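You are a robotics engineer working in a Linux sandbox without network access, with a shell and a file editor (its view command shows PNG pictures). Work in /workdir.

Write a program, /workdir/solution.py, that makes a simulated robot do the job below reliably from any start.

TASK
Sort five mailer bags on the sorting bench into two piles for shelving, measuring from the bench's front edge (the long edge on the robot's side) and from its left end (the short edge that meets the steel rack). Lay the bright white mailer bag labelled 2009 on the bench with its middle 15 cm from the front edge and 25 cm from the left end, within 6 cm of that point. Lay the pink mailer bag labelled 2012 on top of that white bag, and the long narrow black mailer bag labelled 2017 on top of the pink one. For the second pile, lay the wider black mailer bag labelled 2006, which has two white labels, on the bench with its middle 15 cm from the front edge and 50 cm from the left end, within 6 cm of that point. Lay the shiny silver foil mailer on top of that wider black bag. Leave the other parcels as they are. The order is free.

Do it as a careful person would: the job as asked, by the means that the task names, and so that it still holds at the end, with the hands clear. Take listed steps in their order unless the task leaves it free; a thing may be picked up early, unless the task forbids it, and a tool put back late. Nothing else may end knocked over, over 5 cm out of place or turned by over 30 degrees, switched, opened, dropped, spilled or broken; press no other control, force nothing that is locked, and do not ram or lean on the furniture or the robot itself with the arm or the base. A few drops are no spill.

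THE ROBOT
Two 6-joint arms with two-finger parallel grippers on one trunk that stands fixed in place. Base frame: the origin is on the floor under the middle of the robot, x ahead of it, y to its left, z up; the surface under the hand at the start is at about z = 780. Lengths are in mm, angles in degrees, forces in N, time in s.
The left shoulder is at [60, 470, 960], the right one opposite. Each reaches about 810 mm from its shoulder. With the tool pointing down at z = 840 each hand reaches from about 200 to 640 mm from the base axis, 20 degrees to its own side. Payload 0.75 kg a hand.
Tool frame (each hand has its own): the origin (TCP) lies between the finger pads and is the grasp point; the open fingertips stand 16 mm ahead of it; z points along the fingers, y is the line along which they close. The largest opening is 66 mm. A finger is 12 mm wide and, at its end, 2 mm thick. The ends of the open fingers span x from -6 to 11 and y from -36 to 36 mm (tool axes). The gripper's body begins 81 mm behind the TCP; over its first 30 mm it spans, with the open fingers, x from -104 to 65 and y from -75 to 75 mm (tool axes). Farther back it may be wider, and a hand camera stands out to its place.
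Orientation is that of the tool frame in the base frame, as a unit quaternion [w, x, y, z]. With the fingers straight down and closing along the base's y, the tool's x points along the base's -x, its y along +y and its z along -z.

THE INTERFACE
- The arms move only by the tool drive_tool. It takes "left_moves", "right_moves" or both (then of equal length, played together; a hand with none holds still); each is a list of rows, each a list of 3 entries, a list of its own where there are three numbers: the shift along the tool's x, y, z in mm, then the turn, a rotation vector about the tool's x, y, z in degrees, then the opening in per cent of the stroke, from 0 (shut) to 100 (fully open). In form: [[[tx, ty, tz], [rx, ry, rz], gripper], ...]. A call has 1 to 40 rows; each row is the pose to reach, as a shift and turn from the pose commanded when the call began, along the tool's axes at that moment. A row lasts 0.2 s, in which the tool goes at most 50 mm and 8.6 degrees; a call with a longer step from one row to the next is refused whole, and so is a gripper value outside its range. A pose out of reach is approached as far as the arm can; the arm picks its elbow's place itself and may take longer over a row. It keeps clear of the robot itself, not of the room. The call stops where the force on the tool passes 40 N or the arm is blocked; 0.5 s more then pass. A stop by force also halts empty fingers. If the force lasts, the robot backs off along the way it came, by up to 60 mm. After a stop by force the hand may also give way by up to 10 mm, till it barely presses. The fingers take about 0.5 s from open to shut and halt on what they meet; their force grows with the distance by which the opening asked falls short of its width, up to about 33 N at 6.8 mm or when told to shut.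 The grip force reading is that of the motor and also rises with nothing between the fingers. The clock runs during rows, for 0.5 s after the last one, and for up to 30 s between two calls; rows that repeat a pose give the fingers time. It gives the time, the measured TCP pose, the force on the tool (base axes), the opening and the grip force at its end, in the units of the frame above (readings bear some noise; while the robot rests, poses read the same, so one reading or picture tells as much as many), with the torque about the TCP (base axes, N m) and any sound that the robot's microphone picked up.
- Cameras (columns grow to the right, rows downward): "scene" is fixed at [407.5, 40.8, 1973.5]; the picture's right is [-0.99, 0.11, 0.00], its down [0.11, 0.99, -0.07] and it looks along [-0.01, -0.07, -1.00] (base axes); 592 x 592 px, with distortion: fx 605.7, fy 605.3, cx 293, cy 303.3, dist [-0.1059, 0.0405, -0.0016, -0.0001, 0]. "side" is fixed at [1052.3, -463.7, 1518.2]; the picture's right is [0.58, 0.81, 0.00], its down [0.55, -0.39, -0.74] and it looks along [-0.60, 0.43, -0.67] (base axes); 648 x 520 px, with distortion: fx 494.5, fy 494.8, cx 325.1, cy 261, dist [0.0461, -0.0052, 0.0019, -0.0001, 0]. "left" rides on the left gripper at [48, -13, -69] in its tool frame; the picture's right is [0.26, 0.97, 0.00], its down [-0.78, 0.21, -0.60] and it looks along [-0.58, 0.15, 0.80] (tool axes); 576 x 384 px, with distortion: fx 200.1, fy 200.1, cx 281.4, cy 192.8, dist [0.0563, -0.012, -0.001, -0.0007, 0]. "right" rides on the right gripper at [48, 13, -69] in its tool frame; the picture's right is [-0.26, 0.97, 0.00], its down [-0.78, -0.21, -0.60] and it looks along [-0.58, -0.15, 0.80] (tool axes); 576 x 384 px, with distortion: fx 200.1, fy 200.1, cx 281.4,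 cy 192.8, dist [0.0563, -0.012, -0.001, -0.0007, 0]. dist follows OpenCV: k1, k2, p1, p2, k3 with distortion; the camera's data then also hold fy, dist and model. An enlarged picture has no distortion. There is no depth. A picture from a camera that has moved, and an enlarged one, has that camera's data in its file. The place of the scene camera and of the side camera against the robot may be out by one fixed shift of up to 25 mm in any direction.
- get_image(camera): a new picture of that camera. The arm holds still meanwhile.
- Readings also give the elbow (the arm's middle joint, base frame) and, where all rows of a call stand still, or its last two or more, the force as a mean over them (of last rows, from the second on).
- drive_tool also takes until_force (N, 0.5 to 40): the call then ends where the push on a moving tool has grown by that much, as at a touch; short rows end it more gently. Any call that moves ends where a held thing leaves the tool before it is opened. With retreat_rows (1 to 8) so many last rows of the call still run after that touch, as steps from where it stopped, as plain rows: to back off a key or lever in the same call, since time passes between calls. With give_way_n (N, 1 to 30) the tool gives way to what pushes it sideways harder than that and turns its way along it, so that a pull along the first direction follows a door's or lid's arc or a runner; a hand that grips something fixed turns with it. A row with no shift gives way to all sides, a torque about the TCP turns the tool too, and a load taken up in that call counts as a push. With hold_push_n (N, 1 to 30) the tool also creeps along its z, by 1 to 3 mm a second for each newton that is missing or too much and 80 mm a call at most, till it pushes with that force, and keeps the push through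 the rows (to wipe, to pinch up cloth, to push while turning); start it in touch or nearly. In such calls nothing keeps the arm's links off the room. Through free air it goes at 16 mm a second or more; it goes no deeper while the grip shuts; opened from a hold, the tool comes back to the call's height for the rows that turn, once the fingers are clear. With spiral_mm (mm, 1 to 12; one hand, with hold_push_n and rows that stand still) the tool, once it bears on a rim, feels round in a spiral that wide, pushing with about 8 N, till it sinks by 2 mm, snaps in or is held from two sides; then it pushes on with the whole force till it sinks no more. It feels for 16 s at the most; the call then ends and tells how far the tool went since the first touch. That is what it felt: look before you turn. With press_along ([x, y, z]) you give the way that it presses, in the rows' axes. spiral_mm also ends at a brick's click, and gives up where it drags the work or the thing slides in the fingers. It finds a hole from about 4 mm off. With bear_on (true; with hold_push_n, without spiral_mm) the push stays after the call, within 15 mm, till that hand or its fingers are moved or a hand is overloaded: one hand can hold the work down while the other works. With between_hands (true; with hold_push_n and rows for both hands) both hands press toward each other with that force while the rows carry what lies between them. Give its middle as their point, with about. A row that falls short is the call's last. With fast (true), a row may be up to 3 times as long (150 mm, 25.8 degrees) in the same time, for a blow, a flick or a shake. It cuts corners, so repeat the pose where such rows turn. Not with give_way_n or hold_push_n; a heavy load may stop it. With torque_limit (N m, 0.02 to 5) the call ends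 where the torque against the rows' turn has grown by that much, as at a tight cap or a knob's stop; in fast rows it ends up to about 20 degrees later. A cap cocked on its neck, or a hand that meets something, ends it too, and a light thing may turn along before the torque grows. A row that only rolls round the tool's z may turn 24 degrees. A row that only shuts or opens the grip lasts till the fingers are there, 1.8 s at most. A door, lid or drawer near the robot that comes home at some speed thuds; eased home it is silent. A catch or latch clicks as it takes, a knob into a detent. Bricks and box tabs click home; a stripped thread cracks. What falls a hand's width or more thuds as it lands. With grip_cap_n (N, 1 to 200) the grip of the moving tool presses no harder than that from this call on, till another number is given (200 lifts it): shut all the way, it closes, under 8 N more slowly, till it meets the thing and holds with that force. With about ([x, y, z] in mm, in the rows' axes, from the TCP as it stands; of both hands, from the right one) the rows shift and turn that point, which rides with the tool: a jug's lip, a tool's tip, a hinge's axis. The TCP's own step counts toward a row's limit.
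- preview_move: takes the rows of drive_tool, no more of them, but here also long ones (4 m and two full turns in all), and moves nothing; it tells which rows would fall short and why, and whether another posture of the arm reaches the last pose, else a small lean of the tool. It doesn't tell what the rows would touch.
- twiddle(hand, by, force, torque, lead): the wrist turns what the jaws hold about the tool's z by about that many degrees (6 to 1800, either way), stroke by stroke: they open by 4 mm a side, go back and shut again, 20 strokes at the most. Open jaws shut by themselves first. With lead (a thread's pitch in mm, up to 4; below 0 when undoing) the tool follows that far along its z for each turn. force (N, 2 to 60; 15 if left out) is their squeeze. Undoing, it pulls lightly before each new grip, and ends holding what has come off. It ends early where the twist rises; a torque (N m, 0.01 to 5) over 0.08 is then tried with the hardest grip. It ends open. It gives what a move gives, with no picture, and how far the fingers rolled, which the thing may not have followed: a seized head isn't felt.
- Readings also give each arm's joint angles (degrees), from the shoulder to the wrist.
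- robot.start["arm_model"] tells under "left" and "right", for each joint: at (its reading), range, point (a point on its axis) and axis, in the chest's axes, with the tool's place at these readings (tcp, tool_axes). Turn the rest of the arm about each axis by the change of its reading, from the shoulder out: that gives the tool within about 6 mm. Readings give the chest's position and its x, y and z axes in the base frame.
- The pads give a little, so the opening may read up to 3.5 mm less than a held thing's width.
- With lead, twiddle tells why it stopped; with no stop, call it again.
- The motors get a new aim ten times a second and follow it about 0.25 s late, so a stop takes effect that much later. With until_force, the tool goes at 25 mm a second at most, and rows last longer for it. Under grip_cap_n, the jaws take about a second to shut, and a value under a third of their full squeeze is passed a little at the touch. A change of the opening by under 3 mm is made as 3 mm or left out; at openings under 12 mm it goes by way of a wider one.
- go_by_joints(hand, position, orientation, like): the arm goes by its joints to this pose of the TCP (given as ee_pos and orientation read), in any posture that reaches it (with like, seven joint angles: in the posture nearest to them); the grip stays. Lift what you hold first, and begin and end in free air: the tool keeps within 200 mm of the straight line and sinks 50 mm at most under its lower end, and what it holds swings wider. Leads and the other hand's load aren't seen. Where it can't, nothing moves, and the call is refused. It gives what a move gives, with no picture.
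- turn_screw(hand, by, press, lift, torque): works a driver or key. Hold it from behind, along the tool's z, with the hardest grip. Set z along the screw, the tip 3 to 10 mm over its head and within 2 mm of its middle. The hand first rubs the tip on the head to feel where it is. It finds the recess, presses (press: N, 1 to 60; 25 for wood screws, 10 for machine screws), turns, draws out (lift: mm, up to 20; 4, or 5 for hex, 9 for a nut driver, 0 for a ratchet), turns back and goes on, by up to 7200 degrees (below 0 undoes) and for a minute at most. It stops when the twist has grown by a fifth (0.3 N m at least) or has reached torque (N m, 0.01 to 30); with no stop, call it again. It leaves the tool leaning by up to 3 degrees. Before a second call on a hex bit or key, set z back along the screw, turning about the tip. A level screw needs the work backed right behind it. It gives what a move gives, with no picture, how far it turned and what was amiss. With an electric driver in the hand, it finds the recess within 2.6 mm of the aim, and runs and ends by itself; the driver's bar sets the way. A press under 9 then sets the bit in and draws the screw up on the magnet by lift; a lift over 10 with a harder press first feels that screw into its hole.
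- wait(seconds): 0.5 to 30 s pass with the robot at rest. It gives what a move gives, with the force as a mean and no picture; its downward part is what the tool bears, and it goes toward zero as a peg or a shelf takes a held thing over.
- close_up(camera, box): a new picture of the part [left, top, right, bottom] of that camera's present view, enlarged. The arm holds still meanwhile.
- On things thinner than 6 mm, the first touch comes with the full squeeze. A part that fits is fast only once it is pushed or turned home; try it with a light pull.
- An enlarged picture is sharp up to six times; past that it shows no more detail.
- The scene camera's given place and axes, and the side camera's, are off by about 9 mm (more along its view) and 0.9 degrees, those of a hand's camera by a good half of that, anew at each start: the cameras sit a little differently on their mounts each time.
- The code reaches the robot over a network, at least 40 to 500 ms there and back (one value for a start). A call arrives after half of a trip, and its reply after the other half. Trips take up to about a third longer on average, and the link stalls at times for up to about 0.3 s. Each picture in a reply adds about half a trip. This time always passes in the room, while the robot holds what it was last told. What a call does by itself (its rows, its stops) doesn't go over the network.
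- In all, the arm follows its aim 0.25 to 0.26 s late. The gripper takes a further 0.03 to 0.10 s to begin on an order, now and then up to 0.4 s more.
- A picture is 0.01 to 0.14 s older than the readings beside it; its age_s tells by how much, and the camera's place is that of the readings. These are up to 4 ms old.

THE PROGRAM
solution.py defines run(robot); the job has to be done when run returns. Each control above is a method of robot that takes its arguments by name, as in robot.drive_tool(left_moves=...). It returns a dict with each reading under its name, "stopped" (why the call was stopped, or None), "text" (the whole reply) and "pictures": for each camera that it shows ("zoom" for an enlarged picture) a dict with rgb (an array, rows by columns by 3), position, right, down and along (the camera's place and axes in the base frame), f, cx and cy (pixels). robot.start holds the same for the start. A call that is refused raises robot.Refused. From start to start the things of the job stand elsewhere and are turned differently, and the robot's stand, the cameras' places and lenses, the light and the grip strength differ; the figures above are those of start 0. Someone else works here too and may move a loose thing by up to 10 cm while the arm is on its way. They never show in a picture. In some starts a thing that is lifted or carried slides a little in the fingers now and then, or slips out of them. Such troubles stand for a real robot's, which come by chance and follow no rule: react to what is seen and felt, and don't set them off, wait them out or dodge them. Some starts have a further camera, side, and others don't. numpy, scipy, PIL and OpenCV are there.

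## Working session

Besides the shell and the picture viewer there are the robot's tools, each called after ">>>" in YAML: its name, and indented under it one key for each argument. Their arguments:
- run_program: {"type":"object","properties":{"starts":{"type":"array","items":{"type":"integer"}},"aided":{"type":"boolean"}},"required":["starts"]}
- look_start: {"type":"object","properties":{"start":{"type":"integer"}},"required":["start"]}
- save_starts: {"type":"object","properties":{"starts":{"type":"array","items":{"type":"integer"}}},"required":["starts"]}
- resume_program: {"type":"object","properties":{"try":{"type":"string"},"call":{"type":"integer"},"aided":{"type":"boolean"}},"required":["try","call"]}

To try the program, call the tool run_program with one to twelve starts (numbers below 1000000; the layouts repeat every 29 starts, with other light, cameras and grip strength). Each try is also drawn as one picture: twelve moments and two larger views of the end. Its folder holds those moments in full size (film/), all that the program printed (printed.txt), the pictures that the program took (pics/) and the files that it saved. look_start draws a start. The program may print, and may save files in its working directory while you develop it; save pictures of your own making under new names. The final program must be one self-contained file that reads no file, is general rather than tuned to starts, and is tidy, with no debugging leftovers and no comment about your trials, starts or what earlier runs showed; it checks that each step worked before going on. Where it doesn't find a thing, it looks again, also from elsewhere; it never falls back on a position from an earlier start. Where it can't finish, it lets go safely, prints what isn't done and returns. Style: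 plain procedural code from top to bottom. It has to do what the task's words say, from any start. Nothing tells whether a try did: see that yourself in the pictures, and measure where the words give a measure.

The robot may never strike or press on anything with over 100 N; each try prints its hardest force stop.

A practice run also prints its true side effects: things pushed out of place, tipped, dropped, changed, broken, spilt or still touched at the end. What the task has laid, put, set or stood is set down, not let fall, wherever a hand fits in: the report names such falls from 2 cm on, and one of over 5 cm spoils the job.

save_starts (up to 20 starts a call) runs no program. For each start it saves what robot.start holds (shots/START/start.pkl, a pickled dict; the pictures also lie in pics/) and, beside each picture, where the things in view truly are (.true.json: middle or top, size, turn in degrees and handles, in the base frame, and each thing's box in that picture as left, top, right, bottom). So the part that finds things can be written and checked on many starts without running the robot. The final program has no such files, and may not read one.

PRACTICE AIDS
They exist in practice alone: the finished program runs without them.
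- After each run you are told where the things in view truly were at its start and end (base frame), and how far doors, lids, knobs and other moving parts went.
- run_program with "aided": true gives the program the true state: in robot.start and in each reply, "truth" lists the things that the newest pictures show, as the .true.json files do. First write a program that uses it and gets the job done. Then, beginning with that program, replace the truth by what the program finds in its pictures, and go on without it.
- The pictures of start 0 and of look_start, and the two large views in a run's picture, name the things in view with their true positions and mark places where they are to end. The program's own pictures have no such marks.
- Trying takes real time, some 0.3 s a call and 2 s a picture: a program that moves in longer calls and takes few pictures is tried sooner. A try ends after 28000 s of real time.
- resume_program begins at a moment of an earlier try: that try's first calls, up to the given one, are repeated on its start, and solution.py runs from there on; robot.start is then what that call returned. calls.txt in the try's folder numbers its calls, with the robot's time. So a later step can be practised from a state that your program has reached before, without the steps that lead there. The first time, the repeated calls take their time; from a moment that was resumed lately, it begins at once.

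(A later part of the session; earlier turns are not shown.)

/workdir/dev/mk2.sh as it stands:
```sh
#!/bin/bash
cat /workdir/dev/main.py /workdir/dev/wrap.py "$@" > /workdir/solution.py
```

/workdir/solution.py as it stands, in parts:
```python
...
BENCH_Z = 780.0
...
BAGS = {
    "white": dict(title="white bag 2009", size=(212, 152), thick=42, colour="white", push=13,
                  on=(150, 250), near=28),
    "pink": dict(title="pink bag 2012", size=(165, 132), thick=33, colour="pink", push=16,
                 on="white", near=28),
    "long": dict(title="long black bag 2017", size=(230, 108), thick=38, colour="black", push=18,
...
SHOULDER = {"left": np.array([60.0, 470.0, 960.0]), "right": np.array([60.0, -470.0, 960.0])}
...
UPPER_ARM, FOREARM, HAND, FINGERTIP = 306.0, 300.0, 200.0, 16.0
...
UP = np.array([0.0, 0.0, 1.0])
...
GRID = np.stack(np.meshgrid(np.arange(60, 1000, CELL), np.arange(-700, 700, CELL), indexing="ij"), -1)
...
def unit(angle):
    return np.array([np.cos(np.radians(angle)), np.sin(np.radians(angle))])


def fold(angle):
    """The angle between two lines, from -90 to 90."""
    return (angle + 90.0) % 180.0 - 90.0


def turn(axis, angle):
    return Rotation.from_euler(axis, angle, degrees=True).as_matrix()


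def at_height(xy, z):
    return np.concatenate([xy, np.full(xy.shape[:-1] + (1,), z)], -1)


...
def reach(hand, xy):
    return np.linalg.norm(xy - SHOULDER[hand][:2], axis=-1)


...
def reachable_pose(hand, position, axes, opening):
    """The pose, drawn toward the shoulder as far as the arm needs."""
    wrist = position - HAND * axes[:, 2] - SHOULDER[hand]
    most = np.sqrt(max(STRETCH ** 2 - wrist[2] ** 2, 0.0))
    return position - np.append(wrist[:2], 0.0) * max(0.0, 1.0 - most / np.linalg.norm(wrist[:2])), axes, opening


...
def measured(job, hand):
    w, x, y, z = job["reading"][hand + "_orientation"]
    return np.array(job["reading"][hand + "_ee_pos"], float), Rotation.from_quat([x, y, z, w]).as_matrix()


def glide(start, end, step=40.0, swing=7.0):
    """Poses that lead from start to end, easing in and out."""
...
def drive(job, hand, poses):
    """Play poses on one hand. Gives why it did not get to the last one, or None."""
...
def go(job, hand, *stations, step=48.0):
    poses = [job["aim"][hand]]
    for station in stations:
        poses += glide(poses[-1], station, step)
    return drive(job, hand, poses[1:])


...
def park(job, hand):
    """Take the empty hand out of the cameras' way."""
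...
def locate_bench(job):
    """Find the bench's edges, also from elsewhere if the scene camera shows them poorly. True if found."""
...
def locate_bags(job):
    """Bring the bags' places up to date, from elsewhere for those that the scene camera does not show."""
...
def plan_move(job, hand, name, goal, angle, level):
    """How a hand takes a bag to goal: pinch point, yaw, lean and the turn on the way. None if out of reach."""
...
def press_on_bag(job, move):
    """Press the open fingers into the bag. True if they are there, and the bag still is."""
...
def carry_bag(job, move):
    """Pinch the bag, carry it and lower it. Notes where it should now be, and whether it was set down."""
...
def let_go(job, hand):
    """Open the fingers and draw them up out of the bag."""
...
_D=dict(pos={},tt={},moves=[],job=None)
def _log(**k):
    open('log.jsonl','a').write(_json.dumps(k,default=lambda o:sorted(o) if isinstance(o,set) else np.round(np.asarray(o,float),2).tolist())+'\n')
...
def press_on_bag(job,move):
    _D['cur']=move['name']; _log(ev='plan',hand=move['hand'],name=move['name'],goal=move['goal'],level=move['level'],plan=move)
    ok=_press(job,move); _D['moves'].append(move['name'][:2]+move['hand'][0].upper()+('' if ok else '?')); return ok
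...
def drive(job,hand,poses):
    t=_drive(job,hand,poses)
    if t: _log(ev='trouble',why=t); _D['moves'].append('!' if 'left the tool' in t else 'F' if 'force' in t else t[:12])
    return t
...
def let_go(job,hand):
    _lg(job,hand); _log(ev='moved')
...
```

```bash
cd /workdir; cat > dev/exp4.py <<'E'

# ======== pinch variants on the long bag ========
NAME='long'; CYCLES=16
VARIANTS=[dict(),dict(shut=7),dict(push=26),dict(slow=5),dict(dig=10),dict(cap=18),dict(rise=8),dict(opening=75)]
def _tb(n): return np.array(_D['pos'][n],float)
def _st(job,hand):
    r=job['reading']; return dict(t=r['time'],bag=_tb(NAME),p=r[hand+'_ee_pos'],F=r[hand+'_contact_force'],op=r[hand+'_opening'],g=r[hand+'_grip_force'])
class _Kw:
    def __init__(s,r): s.r=r; s.start=r.start; s.Refused=r.Refused; s.kw={}
    def __getattr__(s,k): return getattr(s.r,k)
    def drive_tool(s,**kw):
        kw.update(s.kw); s.kw={}
        return s.r.drive_tool(**kw)
def _cycle(job,hand,goal,V,rng,k):
    name=NAME; _D['cur']=name; b=job['bags'][name]; b['level']=0.; b['at']=_tb(name)[:2]+rng.normal(0,5,2)
    move=plan_move(job,hand,name,goal,job['angle'],0.)
    if not move: return 'N'
    axes,pinch,end_axes=move['axes'],move['pinch'],move['end_axes']
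    if V.get('yaw'): axes=axes@turn('z',V['yaw']); end_axes=end_axes@turn('z',V['yaw'])
    tips=BENCH_Z-FINGERTIP*axes[2,2]; op=V.get('opening',100)
    go(job,hand,reachable_pose(hand,at_height(pinch,tips+95),axes,op))
    z=bottom=tips+np.interp(reach(hand,pinch),(330,560),(6,1)); push=V.get('push',18)
    for _ in range(5):
        if go(job,hand,(at_height(pinch,z),axes,op),step=22.): break
        deeper=min(2.5*(push-job['reading'][hand+'_contact_force'][2]),z-bottom+V.get('most',12+2*(push-18)))
        if deeper<3: break
        z-=deeper
    S=[_st(job,hand)]
    pressed=job['aim'][hand][0]; carry=tips+150
    al=lambda xy,f: reachable_pose(hand,at_height(xy,carry+np.interp(reach(hand,xy),(360,690),(15,45))),f,0)
    lifted,arrived=al(pinch,axes),al(move['place'],end_axes)
    n=V.get('shut',3); slow=V.get('slow',0); dz=V.get('rise',0)-V.get('dig',0)
    poses=[(pressed+0.3*(r%2)*UP,axes,op*(1-(r+1)/(slow+1))) for r in range(slow)]
    poses+=[(pressed+(0.3*((r+slow)%2)+dz*min(1,(r+1)/2))*UP,axes,0) for r in range(n)]
    if V.get('pre'): poses=V['pre'](pressed,axes)
    mid=(at_height(move['place'],tips+81),end_axes,0)
    poses+=glide(poses[-1],lifted,V.get('lift',40.))+glide(lifted,arrived)+glide(arrived,mid,30.)
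    job['robot'].kw=dict(grip_cap_n=V['cap']) if 'cap' in V else {}
    tr=drive(job,hand,poses); S.append(_st(job,hand))
    for _ in range(2):
        if not tr:
            side=(mid[0]+[0,-40,10],end_axes,0)
            tr=drive(job,hand,glide(mid,side)+glide(side,mid)); S.append(_st(job,hand))
    job['robot'].kw=dict(grip_cap_n=200) if 'cap' in V else {}
    if not tr:
        low=(at_height(move['place'],tips+6),end_axes,0)
        tr=drive(job,hand,glide(mid,low,30.)+[(low[0]+r*UP,end_axes,0) for r in (0,9,18)])
    p,ax,_=job['aim'][hand]
    drive(job,hand,[(p+0.3*UP,ax,60),(p,ax,60)]+[(p+r*UP,ax,o) for r,o in ((14,60),(29,100),(49,45),(49,100),(70,100),(90,100))])
    _log(ev='var',k=k,V={a:v for a,v in V.items() if a!='pre'},tr=tr,S=S,lean=move['lean'],rel=fold(move['yaw']-b['angle']))
    b['angle']+=move['spin']; b['at']=_tb(name)[:2]
    if tr or k%6==5: park(job,hand); locate_bags(job)
    return '!' if tr else '.'
def _run(robot):
    job = dict(robot=_Kw(robot), reading=robot.start, aim={}, shift=np.zeros(3), doubted=False, bags={}, clutter=np.zeros(GRID.shape[:2], bool),
               order=[n for n in BAGS if n!=NAME]+[NAME], set_down=set(), tries=dict.fromkeys(BAGS, 0))
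    for hand in SHOULDER: job["aim"][hand] = (*measured(job, hand), 100)
    for hand in SHOULDER: park(job, hand)
    locate_bench(job); locate_bags(job)
    job['shift']=np.append(np.mean([_tb(n)[:2]-b['at'] for n,b in job['bags'].items()],0),0); locate_bench(job); locate_bags(job)
    A,B=[job['corner']+140*unit(job['angle'])+a*unit(job['angle']-90) for a in (410,250)]
    if reach('left',job['bags'][NAME]['at'])>640:
        move=plan_move(job,'right',NAME,A,job['angle'],0.)
        if not move: return print('no move')
        if press_on_bag(job,move): carry_bag(job,move)
        let_go(job,'right'); park(job,'right'); locate_bags(job)
    seed=int(abs(job['shift'][0])*1000); rng=np.random.default_rng(seed); o=''
    for k in range(CYCLES):
        if NAME not in job['bags']: break
        at=_tb(NAME)[:2]; goal=max((A,B),key=lambda g:np.linalg.norm(g-at))
        o+=_cycle(job,'left',goal,VARIANTS[(k+seed+k//len(VARIANTS))%len(VARIANTS)],rng,k)
    _D['moves']=[o]; _D['pos']={}
E
cat > dev/va.py <<'E'
import sys,json,glob,numpy as np,collections
G=collections.defaultdict(list)
for pat in sys.argv[1].split(','):
  for f in sorted(glob.glob('/workdir/runs/'+pat+'/log.jsonl')):
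    for l in open(f):
        e=json.loads(l)
        if e['ev']=='var': e['run']=f.split('/')[3]; G[json.dumps(e['V'])].append(e)
for v,L in sorted(G.items()):
    slip1=[bool(e['tr']) and len(e['S'])==2 for e in L]; slip=[bool(e['tr']) for e in L]
    op1=np.array([0 if s else e['S'][1]['op'] for e,s in zip(L,slip1)]); op3=np.array([0 if s else e['S'][-1]['op'] for e,s in zip(L,slip)])
    hang=[e['S'][1]['bag'][2]-e['S'][1]['p'][2] for e,s in zip(L,slip1) if not s]
    print(f"{v:44s} n{len(L):3d} F{np.mean([e['S'][0]['F'][2] for e in L]):3.0f} z{np.mean([e['S'][0]['p'][2]-780 for e in L]):3.0f} slip1 {np.mean(slip1):.2f} thin1 {np.mean(op1<3.5):.2f} slip {np.mean(slip):.2f} thin {np.mean(op3<3.5):.2f} op1 {np.median(op1):.1f} hang {np.percentile(hang,10):.0f}/{np.median(hang):.0f}")
if len(sys.argv)>2:
    H=collections.defaultdict(list)
    for L in G.values():
        for e in L: H[e['run']].append(e)
    for r,L in sorted(H.items()): print(r,' '.join(('!' if e['tr'] and len(e['S'])==2 else f"{e['S'][1]['op']:.0f}"+('!' if e['tr'] else '')) for e in sorted(L,key=lambda e:e['k'])))
E
dev/mk2.sh dev/exp4.py; python -c "import ast;ast.parse(open('solution.py').read())"
```

```text
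(no output)
```

>>> run_program:
  starts: [1025,1027,1013,1018,1021,1031,1022,1015,1012,1026,1028,1029]
  aided: true

```text
start 1025: the program ran to its end; ended at 375 s after 160 calls; force stops 2, the hardest at 40 N; side effects: mailer bag was let fall 3 cm into its place; picture: runs/030_start1025/film.png
truly, at the start (base frame, mm): mailer bag middle [622.0, 278.0, 807.0], turned -90.0 degrees; sorting bench front top [365.0, -450.0, 780.0], turned -90.0 degrees; mailer bag middle [618.0, 68.0, 800.0], turned -90.0 degrees; mailer bag middle [616.0, -124.0, 805.0], turned 0.0 degrees; mailer bag middle [379.0, -265.0, 803.0], turned 4.0 degrees; foil mailer middle [601.0, -290.0, 799.0], turned 0.0 degrees; parcel box middle [600.0, -475.0, 815.0], turned -84.0 degrees
truly, at the end (base frame, mm): mailer bag middle [622.0, 278.0, 807.0], turned -90.0 degrees; sorting bench front top [365.0, -450.0, 780.0], turned -90.0 degrees; mailer bag middle [616.0, 69.0, 800.0], turned -92.0 degrees; mailer bag middle [371.0, -26.0, 796.0]; mailer bag middle [379.0, -265.0, 803.0], turned 4.0 degrees; foil mailer middle [601.0, -290.0, 799.0], turned 0.0 degrees; parcel box middle [610.0, -615.0, 810.0], turned -94.0 degrees; parcel box middle [600.0, -475.0, 815.0], turned -84.0 degrees
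!.!!.!!.!.!.!.!! | real 1543

start 1027: the program ran to its end; ended at 352 s after 152 calls; force stops 3, the hardest at 46 N; side effects: mailer bag was let fall 5 cm into its place; picture: runs/030_start1027/film.png
truly, at the start (base frame, mm): mailer bag middle [616.0, 297.0, 807.0], turned 87.0 degrees; sorting bench front top [365.0, -450.0, 780.0], turned -90.0 degrees; mailer bag middle [618.0, 68.0, 800.0], turned -90.0 degrees; mailer bag middle [561.0, -108.0, 805.0], turned -176.0 degrees; mailer bag middle [379.0, -301.0, 803.0], turned 0.0 degrees; foil mailer middle [601.0, -290.0, 799.0], turned 0.0 degrees; parcel box middle [600.0, -475.0, 815.0], turned -84.0 degrees
truly, at the end (base frame, mm): mailer bag middle [616.0, 297.0, 807.0], turned 87.0 degrees; sorting bench front top [365.0, -450.0, 780.0], turned -90.0 degrees; mailer bag middle [610.0, 78.0, 800.0], turned -103.0 degrees; mailer bag middle [382.0, 168.0, 796.0]; mailer bag middle [379.0, -301.0, 803.0], turned 0.0 degrees; foil mailer middle [601.0, -290.0, 799.0], turned 0.0 degrees; parcel box middle [610.0, -615.0, 810.0], turned -94.0 degrees; parcel box middle [600.0, -475.0, 815.0], turned -84.0 degrees
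.!.!.....!...... | real 1667

start 1013: the program ran to its end; ended at 330 s after 153 calls; force stops 4, the hardest at 49 N; side effects: none; picture: runs/030_start1013/film.png
truly, at the start (base frame, mm): mailer bag middle [622.0, 278.0, 807.0], turned -90.0 degrees; sorting bench front top [365.0, -450.0, 780.0], turned -90.0 degrees; mailer bag middle [618.0, 68.0, 800.0], turned -90.0 degrees; mailer bag middle [616.0, -124.0, 805.0], turned 0.0 degrees; mailer bag middle [379.0, -301.0, 803.0], turned 0.0 degrees; foil mailer middle [622.0, -286.0, 799.0], turned -172.0 degrees; parcel box middle [740.0, 680.0, 1179.0], turned -92.0 degrees
truly, at the end (base frame, mm): mailer bag middle [622.0, 278.0, 807.0], turned -90.0 degrees; sorting bench front top [365.0, -450.0, 780.0], turned -90.0 degrees; mailer bag middle [610.0, 73.0, 800.0], turned -100.0 degrees; mailer bag middle [374.0, -31.0, 796.0]; mailer bag middle [379.0, -301.0, 803.0], turned 0.0 degrees; foil mailer middle [622.0, -286.0, 799.0], turned -172.0 degrees; parcel box middle [610.0, -615.0, 810.0], turned -94.0 degrees; parcel box middle [600.0, -475.0, 815.0], turned -84.0 degrees
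..........!..!.. | real 1586

start 1018: the program ran to its end; ended at 368 s after 153 calls; force stops 1, the hardest at 40 N; side effects: mailer was dropped, not set down; mailer bag was let fall 8 cm into its place; picture: runs/030_start1018/film.png
truly, at the start (base frame, mm): mailer bag middle [622.0, 278.0, 807.0], turned -90.0 degrees; sorting bench front top [365.0, -450.0, 780.0], turned -90.0 degrees; mailer bag middle [633.0, 82.0, 800.0], turned 99.0 degrees; mailer bag middle [616.0, -124.0, 805.0], turned 0.0 degrees; mailer bag middle [379.0, -301.0, 803.0], turned 0.0 degrees; foil mailer middle [602.0, -302.0, 799.0], turned 174.0 degrees; parcel box middle [600.0, -475.0, 815.0], turned -84.0 degrees; parcel box middle [740.0, 680.0, 1179.0], turned -92.0 degrees
truly, at the end (base frame, mm): mailer bag middle [622.0, 278.0, 807.0], turned -90.0 degrees; sorting bench front top [365.0, -450.0, 780.0], turned -90.0 degrees; mailer bag middle [633.0, 82.0, 800.0], turned 99.0 degrees; mailer bag middle [378.0, 125.0, 797.0]; mailer bag middle [379.0, -301.0, 803.0], turned 0.0 degrees; foil mailer middle [602.0, -302.0, 799.0], turned 174.0 degrees; parcel box middle [610.0, -615.0, 810.0], turned -94.0 degrees; parcel box middle [600.0, -475.0, 815.0], turned -84.0 degrees
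!..!....!....... | real 1739

start 1021: the program ran to its end; ended at 384 s after 156 calls; force stops 2, the hardest at 52 N; side effects: none; picture: runs/030_start1021/film.png
truly, at the start (base frame, mm): mailer bag middle [598.0, 289.0, 807.0], turned 103.0 degrees; sorting bench front top [365.0, -450.0, 780.0], turned -90.0 degrees; mailer bag middle [631.0, 55.0, 800.0], turned 1.0 degrees; mailer bag middle [677.0, -136.0, 805.0], turned -180.0 degrees; mailer bag middle [379.0, -301.0, 803.0], turned 0.0 degrees; foil mailer middle [623.0, -304.0, 799.0], turned 178.0 degrees; parcel box middle [740.0, 680.0, 1179.0], turned -92.0 degrees
truly, at the end (base frame, mm): mailer bag middle [598.0, 289.0, 807.0], turned 103.0 degrees; sorting bench front top [365.0, -450.0, 780.0], turned -90.0 degrees; mailer bag middle [631.0, 55.0, 800.0], turned 1.0 degrees; mailer bag middle [385.0, 128.0, 796.0]; mailer bag middle [379.0, -301.0, 803.0], turned 0.0 degrees; foil mailer middle [623.0, -304.0, 799.0], turned 178.0 degrees; parcel box middle [610.0, -615.0, 810.0], turned -94.0 degrees; parcel box middle [600.0, -475.0, 815.0], turned -84.0 degrees
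.!!......!..!!.. | real 1740

start 1031: the program ran to its end; ended at 413 s after 155 calls; force stops 1, the hardest at 49 N; side effects: mailer bag was let fall 5 cm into its place; picture: runs/030_start1031/film.png
truly, at the start (base frame, mm): mailer bag middle [572.0, 278.0, 807.0], turned -90.0 degrees; sorting bench front top [315.0, -450.0, 780.0], turned -90.0 degrees; mailer bag middle [568.0, 68.0, 800.0], turned -90.0 degrees; mailer bag middle [583.0, -126.0, 805.0], turned -172.0 degrees; mailer bag middle [329.0, -301.0, 803.0], turned 0.0 degrees; foil mailer middle [562.0, -282.0, 799.0], turned 1.0 degrees; parcel box middle [690.0, 680.0, 1179.0], turned -92.0 degrees
truly, at the end (base frame, mm): mailer bag middle [572.0, 278.0, 807.0], turned -90.0 degrees; sorting bench front top [315.0, -450.0, 780.0], turned -90.0 degrees; mailer bag middle [568.0, 68.0, 800.0], turned -90.0 degrees; mailer bag middle [340.0, -32.0, 796.0]; mailer bag middle [329.0, -301.0, 803.0], turned 0.0 degrees; foil mailer middle [562.0, -282.0, 799.0], turned 1.0 degrees; parcel box middle [560.0, -615.0, 810.0], turned -94.0 degrees; parcel box middle [550.0, -475.0, 815.0], turned -84.0 degrees
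..!.!!...!.!!... | real 1810

start 1022: the program ran to its end; ended at 356 s after 156 calls; force stops 2, the hardest at 55 N; side effects: none; picture: runs/030_start1022/film.png
truly, at the start (base frame, mm): mailer bag middle [562.0, 342.0, 807.0], turned 97.0 degrees; sorting bench front top [315.0, -400.0, 780.0], turned -90.0 degrees; mailer bag middle [580.0, 125.0, 800.0], turned 5.0 degrees; mailer bag middle [566.0, -74.0, 805.0], turned 0.0 degrees; mailer bag middle [329.0, -251.0, 803.0], turned 0.0 degrees; foil mailer middle [542.0, -243.0, 799.0], turned -5.0 degrees; parcel box middle [690.0, 730.0, 1179.0], turned -92.0 degrees; parcel box middle [550.0, -425.0, 815.0], turned -84.0 degrees
truly, at the end (base frame, mm): mailer bag middle [562.0, 342.0, 807.0], turned 97.0 degrees; sorting bench front top [315.0, -400.0, 780.0], turned -90.0 degrees; mailer bag middle [580.0, 125.0, 800.0], turned 5.0 degrees; mailer bag middle [324.0, 47.0, 796.0]; mailer bag middle [329.0, -251.0, 803.0], turned 0.0 degrees; foil mailer middle [542.0, -243.0, 799.0], turned -5.0 degrees; parcel box middle [560.0, -565.0, 810.0], turned -94.0 degrees; parcel box middle [550.0, -425.0, 815.0], turned -84.0 degrees
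.....!.......... | real 1838

start 1015: the program ran to its end; ended at 364 s after 155 calls; force stops 1, the hardest at 40 N; side effects: none; picture: runs/030_start1015/film.png
truly, at the start (base frame, mm): mailer bag middle [625.0, 263.0, 807.0], turned 90.0 degrees; sorting bench front top [365.0, -450.0, 780.0], turned -90.0 degrees; mailer bag middle [618.0, 68.0, 800.0], turned -90.0 degrees; mailer bag middle [665.0, -131.0, 805.0], turned -179.0 degrees; mailer bag middle [379.0, -301.0, 803.0], turned 0.0 degrees; foil mailer middle [599.0, -306.0, 799.0], turned -10.0 degrees; parcel box middle [740.0, 680.0, 1179.0], turned -92.0 degrees
truly, at the end (base frame, mm): mailer bag middle [625.0, 263.0, 807.0], turned 90.0 degrees; sorting bench front top [365.0, -450.0, 780.0], turned -90.0 degrees; mailer bag middle [618.0, 68.0, 800.0], turned -90.0 degrees; mailer bag middle [374.0, -30.0, 796.0]; mailer bag middle [379.0, -301.0, 803.0], turned 0.0 degrees; foil mailer middle [599.0, -306.0, 799.0], turned -10.0 degrees; parcel box middle [610.0, -615.0, 810.0], turned -94.0 degrees; parcel box middle [600.0, -475.0, 815.0], turned -84.0 degrees
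...!............ | real 1834

start 1012: the program ran to its end; ended at 363 s after 158 calls; force stops 4, the hardest at 40 N; side effects: mailer was dropped, not set down; mailer bag was let fall 9 cm into its place; picture: runs/030_start1012/film.png
truly, at the start (base frame, mm): mailer bag middle [603.0, 294.0, 807.0], turned -99.0 degrees; sorting bench front top [365.0, -450.0, 780.0], turned -90.0 degrees; mailer bag middle [618.0, 68.0, 800.0], turned -90.0 degrees; mailer bag middle [616.0, -124.0, 805.0], turned 0.0 degrees; mailer bag middle [368.0, -298.0, 803.0], turned -173.0 degrees; foil mailer middle [634.0, -272.0, 799.0], turned -176.0 degrees; parcel box middle [740.0, 680.0, 1179.0], turned -92.0 degrees
truly, at the end (base frame, mm): mailer bag middle [603.0, 294.0, 807.0], turned -99.0 degrees; sorting bench front top [365.0, -450.0, 780.0], turned -90.0 degrees; mailer bag middle [618.0, 68.0, 800.0], turned -90.0 degrees; mailer bag middle [389.0, 145.0, 796.0]; mailer bag middle [368.0, -298.0, 803.0], turned -173.0 degrees; foil mailer middle [634.0, -272.0, 799.0], turned -176.0 degrees; parcel box middle [610.0, -615.0, 810.0], turned -94.0 degrees; parcel box middle [600.0, -475.0, 815.0], turned -84.0 degrees
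.........!!..!.! | real 1702

start 1026: the program ran to its end; ended at 337 s after 149 calls; force stops 4, the hardest at 40 N; side effects: none; picture: runs/030_start1026/film.png
truly, at the start (base frame, mm): mailer bag middle [622.0, 285.0, 807.0], turned 91.0 degrees; sorting bench front top [365.0, -450.0, 780.0], turned -90.0 degrees; mailer bag middle [633.0, 75.0, 800.0], turned -88.0 degrees; mailer bag middle [680.0, -124.0, 805.0], turned -169.0 degrees; mailer bag middle [393.0, -296.0, 803.0], turned 176.0 degrees; foil mailer middle [601.0, -290.0, 799.0], turned 0.0 degrees; parcel box middle [740.0, 680.0, 1179.0], turned -92.0 degrees; parcel box middle [600.0, -475.0, 815.0], turned -84.0 degrees
truly, at the end (base frame, mm): mailer bag middle [622.0, 285.0, 807.0], turned 91.0 degrees; sorting bench front top [365.0, -450.0, 780.0], turned -90.0 degrees; mailer bag middle [633.0, 75.0, 800.0], turned -88.0 degrees; mailer bag middle [396.0, 174.0, 796.0]; mailer bag middle [393.0, -296.0, 803.0], turned 176.0 degrees; foil mailer middle [601.0, -290.0, 799.0], turned 0.0 degrees; parcel box middle [610.0, -615.0, 810.0], turned -94.0 degrees; parcel box middle [600.0, -475.0, 815.0], turned -84.0 degrees
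...........!.!.! | real 1630

start 1028: the program ran to its end; ended at 371 s after 158 calls; force stops 3, the hardest at 46 N; side effects: none; picture: runs/030_start1028/film.png
truly, at the start (base frame, mm): mailer bag middle [622.0, 278.0, 807.0], turned -90.0 degrees; sorting bench front top [365.0, -450.0, 780.0], turned -90.0 degrees; mailer bag middle [608.0, 76.0, 800.0], turned 87.0 degrees; mailer bag middle [613.0, -140.0, 805.0], turned 175.0 degrees; mailer bag middle [379.0, -301.0, 803.0], turned 0.0 degrees; foil mailer middle [601.0, -290.0, 799.0], turned 0.0 degrees; parcel box middle [600.0, -475.0, 815.0], turned -84.0 degrees; parcel box middle [740.0, 680.0, 1179.0], turned -92.0 degrees
truly, at the end (base frame, mm): mailer bag middle [622.0, 278.0, 807.0], turned -90.0 degrees; sorting bench front top [365.0, -450.0, 780.0], turned -90.0 degrees; mailer bag middle [608.0, 76.0, 800.0], turned 87.0 degrees; mailer bag middle [383.0, 182.0, 796.0]; mailer bag middle [379.0, -301.0, 803.0], turned 0.0 degrees; foil mailer middle [601.0, -290.0, 799.0], turned 0.0 degrees; parcel box middle [610.0, -615.0, 810.0], turned -94.0 degrees; parcel box middle [600.0, -475.0, 815.0], turned -84.0 degrees
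.!.!...!.....!.! | real 1743

start 1029: the program ran to its end; ended at 395 s after 162 calls; force stops 3, the hardest at 40 N; side effects: none; picture: runs/030_start1029/film.png
truly, at the start (base frame, mm): mailer bag middle [553.0, 329.0, 807.0], turned -81.0 degrees; sorting bench front top [315.0, -400.0, 780.0], turned -90.0 degrees; mailer bag middle [577.0, 117.0, 800.0], turned 83.0 degrees; mailer bag middle [552.0, -59.0, 805.0], turned 6.0 degrees; mailer bag middle [329.0, -251.0, 803.0], turned 0.0 degrees; foil mailer middle [551.0, -240.0, 799.0], turned 0.0 degrees; parcel box middle [550.0, -425.0, 815.0], turned -84.0 degrees
truly, at the end (base frame, mm): mailer bag middle [553.0, 329.0, 807.0], turned -81.0 degrees; sorting bench front top [315.0, -400.0, 780.0], turned -90.0 degrees; mailer bag middle [577.0, 117.0, 800.0], turned 83.0 degrees; mailer bag middle [327.0, 176.0, 796.0]; mailer bag middle [329.0, -251.0, 803.0], turned 0.0 degrees; foil mailer middle [551.0, -240.0, 799.0], turned 0.0 degrees; parcel box middle [560.0, -565.0, 810.0], turned -94.0 degrees; parcel box middle [550.0, -425.0, 815.0], turned -84.0 degrees
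..!!!...!!...... | real 1763
```

```bash
cd /workdir; python dev/va.py '030_*' v
```

```text
{"cap": 18}                                  n 24 F 22 z 19 slip1 0.17 thin1 0.25 slip 0.21 thin 0.33 op1 7.1 hang -19/-9
{"dig": 10}                                  n 24 F 20 z 19 slip1 0.21 thin1 0.33 slip 0.29 thin 0.38 op1 5.8 hang -19/-12
{"opening": 75}                              n 24 F 21 z 21 slip1 0.04 thin1 0.50 slip 0.29 thin 0.62 op1 3.9 hang -27/-20
{"push": 26}                                 n 24 F 18 z 20 slip1 0.29 thin1 0.62 slip 0.38 thin 0.62 op1 1.8 hang -29/-16
{"rise": 8}                                  n 24 F 20 z 19 slip1 0.04 thin1 0.21 slip 0.12 thin 0.33 op1 6.2 hang -27/-13
{"shut": 7}                                  n 24 F 21 z 20 slip1 0.12 thin1 0.42 slip 0.25 thin 0.54 op1 4.8 hang -26/-13
{"slow": 5}                                  n 24 F 20 z 19 slip1 0.17 thin1 0.29 slip 0.25 thin 0.46 op1 6.3 hang -24/-13
{}                                           n 24 F 21 z 19 slip1 0.12 thin1 0.29 slip 0.21 thin 0.46 op1 6.7 hang -21/-13
030_start1012 2 0 7 6 0 1 5 7 1 7! 3! 11 8 0! 7 !
030_start1013 2 2 8 7 4 4 7 5 5 3 ! 5 4 ! 4 4
030_start1015 2 8 1 2! 8 7 8 7 7 5 2 2 8 8 7 6
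030_start1018 8! 6 8 ! 9 8 7 7 2! 8 7 7 6 6 6 5
030_start1021 1 1! ! 7 3 8 9 7 2 1! 8 2 ! ! 12 6
030_start1022 7 3 7 7 7 3! 7 4 6 4 4 4 4 5 3 3
030_start1025 ! 7 ! ! 8 ! 2! 2 1! 2 ! 7 3! 7 5! 6!
030_start1026 7 9 7 7 8 2 8 6 8 6 6 ! 8 ! 7 !
030_start1027 7 ! 8 ! 6 7 7 6 7 ! 7 7 6 4 6 2
030_start1028 3 ! 4 2! 7 10 7 ! 8 8 1 8 6 ! 7 !
030_start1029 3 8 ! 2! ! 7 6 6 1! ! 6 6 6 6 5 7
030_start1031 8 6 ! 7 2! 0! 8 7 7 1! 8 ! ! 7 7 7
```

```bash
cd /workdir; python - <<'E'
import json,glob,numpy as np,re
L=[]
for f in sorted(glob.glob('/workdir/runs/030_*/log.jsonl')):
    E=[json.loads(l) for l in open(f)]
    for i,e in enumerate(E):
        if e['ev']=='var':
            e['run']=f.split('/')[3]; L.append(e)
for e in L:
    S=e['S']
    if e['tr'] and len(S)==2: print(e['run'][-4:],e['k'],e['V'],f"F{S[0]['F'][2]:.0f} z{S[0]['p'][2]-780:.0f} y{S[0]['p'][1]:.0f} off{np.round(np.array(S[0]['p'][:2])-S[0]['bag'][:2])} bz{S[0]['bag'][2]-780:.0f} rel{e['rel']:.0f}",e['tr'][11:60],f"op{S[1]['op']} z{S[1]['p'][2]-780:.0f}")
ok=[e for e in L if not (e['tr'] and 'force' in e['tr'])]
bad=np.array([bool(e['tr'] and len(e['S'])==2) or e['S'][1]['op']<3.5 for e in ok]); sl=np.array([bool(e['tr']) for e in ok])
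fe={'F':[e['S'][0]['F'][2] for e in ok],'z':[e['S'][0]['p'][2]-780 for e in ok],'y':[e['S'][0]['p'][1] for e in ok],'k':[e['k'] for e in ok],
'dx':[abs(e['S'][0]['p'][0]-e['S'][0]['bag'][0]) for e in ok],'dy':[abs(e['S'][0]['p'][1]-e['S'][0]['bag'][1]) for e in ok],'rel':[abs(e['rel']) for e in ok],'bz':[e['S'][0]['bag'][2]-780 for e in ok],'op0':[e['S'][0]['op'] for e in ok]}
for k,v in fe.items():
    v=np.array(v); o=np.argsort(v); print(k,' | '.join(f"{v[c].min():.0f}..{v[c].max():.0f}: {bad[c].mean():.2f} {sl[c].mean():.2f}" for c in np.array_split(o,4)))
E
```

```text
1012 15 {'shut': 7} F21 z20 y-44 off[ -2. -19.] bz18 rel2 row 21 (left hand): the held thing left the tool; op0.0 z128
1013 10 {'push': 26} F29 z18 y-60 off[ 12. -21.] bz16 rel2 row 1 (left hand): the force on the tool passed i op6.8 z22
1013 13 {'cap': 18} F33 z17 y-34 off[ -6. -20.] bz16 rel-3 row 1 (left hand): the force on the tool passed i op53.6 z18
1018 3 {'shut': 7} F32 z20 y102 off[ -1. -27.] bz17 rel-8 row 16 (left hand): the held thing left the tool; op0.0 z161
1021 2 {} F19 z20 y-22 off[ -7. -12.] bz18 rel-6 row 10 (left hand): the held thing left the tool; op0.0 z171
1021 12 {'slow': 5} F18 z18 y-45 off[-0.  1.] bz17 rel-22 row 22 (left hand): the held thing left the tool; op0.0 z155
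1021 13 {'dig': 10} F24 z19 y96 off[-7. -3.] bz16 rel-0 row 3 (left hand): the force on the tool passed i op36.4 z18
1025 0 {} F19 z18 y-24 off[ 6. -6.] bz19 rel1 row 20 (left hand): the held thing left the tool; op0.0 z95
1025 2 {'push': 26} F5 z22 y-67 off[ -6. -23.] bz17 rel-9  op8.4 z25
1025 3 {'slow': 5} F18 z20 y-52 off[-7.  9.] bz17 rel-16 row 20 (left hand): the held thing left the tool; op0.0 z171
1025 5 {'cap': 18} F27 z20 y-54 off[ -0. -19.] bz17 rel3 row 1 (left hand): the force on the tool passed i op47.1 z24
1025 10 {'slow': 5} F30 z19 y-52 off[ -8. -25.] bz18 rel-2 row 23 (left hand): the held thing left the tool; op0.0 z91
1026 11 {} F35 z20 y96 off[  2. -37.] bz18 rel-17 row 1 (left hand): the force on the tool passed i op8.3 z21
1026 13 {'push': 26} F29 z22 y-68 off[  1. -26.] bz16 rel-17 row 1 (left hand): the force on the tool passed i op11.5 z28
1026 15 {'dig': 10} F23 z18 y165 off[ 5. -2.] bz16 rel-2 row 5 (left hand): the force on the tool passed i op22.0 z20
1027 1 {'dig': 10} F16 z17 y164 off[-5.  4.] bz17 rel-4 row 4 (left hand): the force on the tool passed i op11.0 z18
1027 3 {'rise': 8} F21 z18 y-49 off[ -2. -19.] bz16 rel3 row 2 (left hand): the force on the tool passed i op35.2 z23
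1027 9 {'cap': 18} F21 z21 y101 off[ -1. -32.] bz19 rel3 row 11 (left hand): the held thing left the tool; op0.0 z177
1028 1 {'cap': 18} F25 z20 y221 off[-9.  3.] bz18 rel2 row 21 (left hand): the held thing left the tool; op0.0 z86
1028 7 {'slow': 5} F25 z18 y164 off[-3. 10.] bz16 rel-4 row 2 (left hand): the force on the tool passed i op42.6 z18
1028 13 {'push': 26} F30 z19 y-50 off[ -1. -22.] bz16 rel-8 row 1 (left hand): the force on the tool passed i op6.2 z18
1028 15 {'dig': 10} F28 z17 y170 off[-2.  2.] bz16 rel-4 row 2 (left hand): the force on the tool passed i op34.2 z18
1029 2 {'push': 26} F36 z19 y45 off[6. 7.] bz16 rel2 row 1 (left hand): the force on the tool passed i op19.3 z20
1029 4 {'dig': 10} F26 z19 y177 off[ -1. -12.] bz17 rel-0 row 4 (left hand): the force on the tool passed i op9.5 z18
1029 9 {'push': 26} F34 z20 y151 off[ 5. -6.] bz17 rel-6 row 1 (left hand): the force on the tool passed i op60.8 z20
1031 2 {'opening': 75} F18 z19 y51 off[-4.  1.] bz18 rel-5 row 18 (left hand): the held thing left the tool; op0.0 z97
1031 11 {'shut': 7} F19 z26 y171 off[ 5. -5.] bz16 rel-4 row 24 (left hand): the held thing left the tool; op0.0 z92
1031 12 {'push': 26} F34 z18 y4 off[10.  3.] bz15 rel0 row 20 (left hand): the held thing left the tool; op0.0 z129
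F 1..18: 0.42 0.16 | 18..20: 0.20 0.18 | 20..23: 0.34 0.23 | 23..34: 0.27 0.18
z 17..18: 0.13 0.11 | 18..19: 0.30 0.16 | 19..20: 0.39 0.18 | 20..52: 0.43 0.30
y -91..-42: 0.29 0.22 | -41..38: 0.32 0.18 | 42..139: 0.34 0.20 | 139..223: 0.30 0.14
k 0..3: 0.47 0.27 | 4..7: 0.20 0.09 | 7..11: 0.39 0.23 | 11..15: 0.18 0.16
dx 0..2: 0.36 0.22 | 2..4: 0.20 0.07 | 4..7: 0.32 0.18 | 7..16: 0.36 0.27
dy 0..3: 0.40 0.16 | 3..8: 0.23 0.18 | 8..18: 0.25 0.16 | 19..36: 0.36 0.25
rel 0..2: 0.31 0.27 | 2..5: 0.36 0.14 | 5..9: 0.30 0.16 | 9..41: 0.27 0.18
bz 15..16: 0.11 0.04 | 16..17: 0.14 0.09 | 17..17: 0.41 0.25 | 17..20: 0.59 0.36
op0 49..65: 0.29 0.18 | 65..66: 0.25 0.18 | 66..66: 0.30 0.16 | 66..66: 0.41 0.23
```

```bash
cd /workdir; python - <<'E'
s=open('dev/exp4.py').read()
s=s.replace("CYCLES=16","CYCLES=12")
a=s.index("VARIANTS=["); b=s.index("\n",a)
s=s[:a]+"VARIANTS=[dict(),dict(rise=10),dict(knead=1,rise=5),dict(push=12)]"+s[b:]
s=s.replace("""    go(job,hand,reachable_pose(hand,at_height(pinch,tips+95),axes,op))
""","""    above=reachable_pose(hand,at_height(pinch,tips+95),axes,op); go(job,hand,above)
    before=measured(job,hand)[0]-above[0]
    x,y,z,w=Rotation.from_matrix(axes).as_quat()
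    try: job['reading']=job['robot'].go_by_joints(hand=hand,position=above[0].tolist(),orientation=[w,x,y,z],like=list(job['reading'][hand+'_joint angles'])); job['aim'][hand]=above
    except job['robot'].Refused: pass
    after=measured(job,hand)[0]-above[0]
""")
s=s.replace("z-bottom+V.get('most',12+2*(push-18))","z-bottom+12")
s=s.replace("""    if V.get('pre'): poses=V['pre'](pressed,axes)
""","""    if V.get('knead'): poses=[(pressed+0.3*(r%2)*UP,axes,0) for r in range(4)]+[(pressed+(12+0.3*(r%2))*UP,axes,op) for r in range(4)]+[(pressed+0.3*(r%2)*UP,axes,op) for r in range(2)]+poses
""")
a=s.index("    poses+=glide(poses[-1],lifted"); b=s.index("    job['robot'].kw=dict(grip_cap_n=200)")
s=s[:a]+"""    test=(lifted[0]-50*UP,axes,0)
    tr=drive(job,hand,poses+glide(poses[-1],test)); S.append(_st(job,hand))
    if not tr: tr=drive(job,hand,glide(test,lifted)+glide(lifted,arrived)+glide(arrived,mid,30.)); S.append(_st(job,hand))
    if not tr:
        side=(mid[0]+[0,-40,10],end_axes,0)
        tr=drive(job,hand,glide(mid,side)+glide(side,mid)); S.append(_st(job,hand))
"""+s[b:]
s=s.replace("tr=tr,S=S,","tr=tr,S=S,drift=[before,after],pinch=pinch,aimz=pressed[2],")
s=s.replace("if tr or k%6==5:","if tr:")
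open('dev/exp5.py','w').write(s)
E
cat > dev/vb.py <<'E'
import sys,json,glob,numpy as np,collections
G=collections.defaultdict(list); A=[]
for pat in sys.argv[1].split(','):
  for f in sorted(glob.glob('/workdir/runs/'+pat+'/log.jsonl')):
    for l in open(f):
        e=json.loads(l)
        if e['ev']=='var':
            e['run']=f.split('/')[3]; e['force']=bool(e['tr'] and 'force' in e['tr'])
            o=[s['op'] for s in e['S'][1:]]
            if e['tr'] and len(o)<4 : o[-1]=-1
            e['o']=(o+[-1]*3)[:3]; G[json.dumps(e['V'])].append(e); A.append(e)
def line(L):
    o=np.array([e['o'] for e in L if not e['force']])
    return f"n{len(L):3d} stops {sum(e['force'] for e in L)} F{np.mean([e['S'][0]['F'][2] for e in L]):3.0f} z{np.mean([e['S'][0]['p'][2]-780 for e in L]):3.0f} thin {np.round((o<4).mean(0),2)} slip {np.round((o<0).mean(0),2)}"
for v,L in sorted(G.items()): print(f"{v:34s}",line(L))
for lo,hi in ((-2,3),(3,5),(5,6.5),(6.5,8),(8,30)):
    L=[e for e in A if lo<=e['o'][0]<hi and not e['force']]
    if L: print(f"test op {lo}..{hi}".ljust(34),line(L),'hang',np.percentile([e['S'][1]['bag'][2]-e['S'][1]['p'][2] for e in L],(10,50)).round())
for lo,hi in ((0,1),(1,3),(3,6),(6,20)):
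    L=[e for e in A if lo<=e['k']<hi]
    if L: print(f"k {lo}..{hi}".ljust(34),line(L))
if len(sys.argv)>2:
    H=collections.defaultdict(list)
    for e in A: H[e['run']].append(e)
    for r,L in sorted(H.items()): print(r[-4:],' '.join('F' if e['force'] else '>'.join('!' if v<0 else f'{v:.0f}' for v in e['o']) for e in L))
E
dev/mk2.sh dev/exp5.py; python -c "import ast;ast.parse(open('solution.py').read())"
```

```text
(no output)
```

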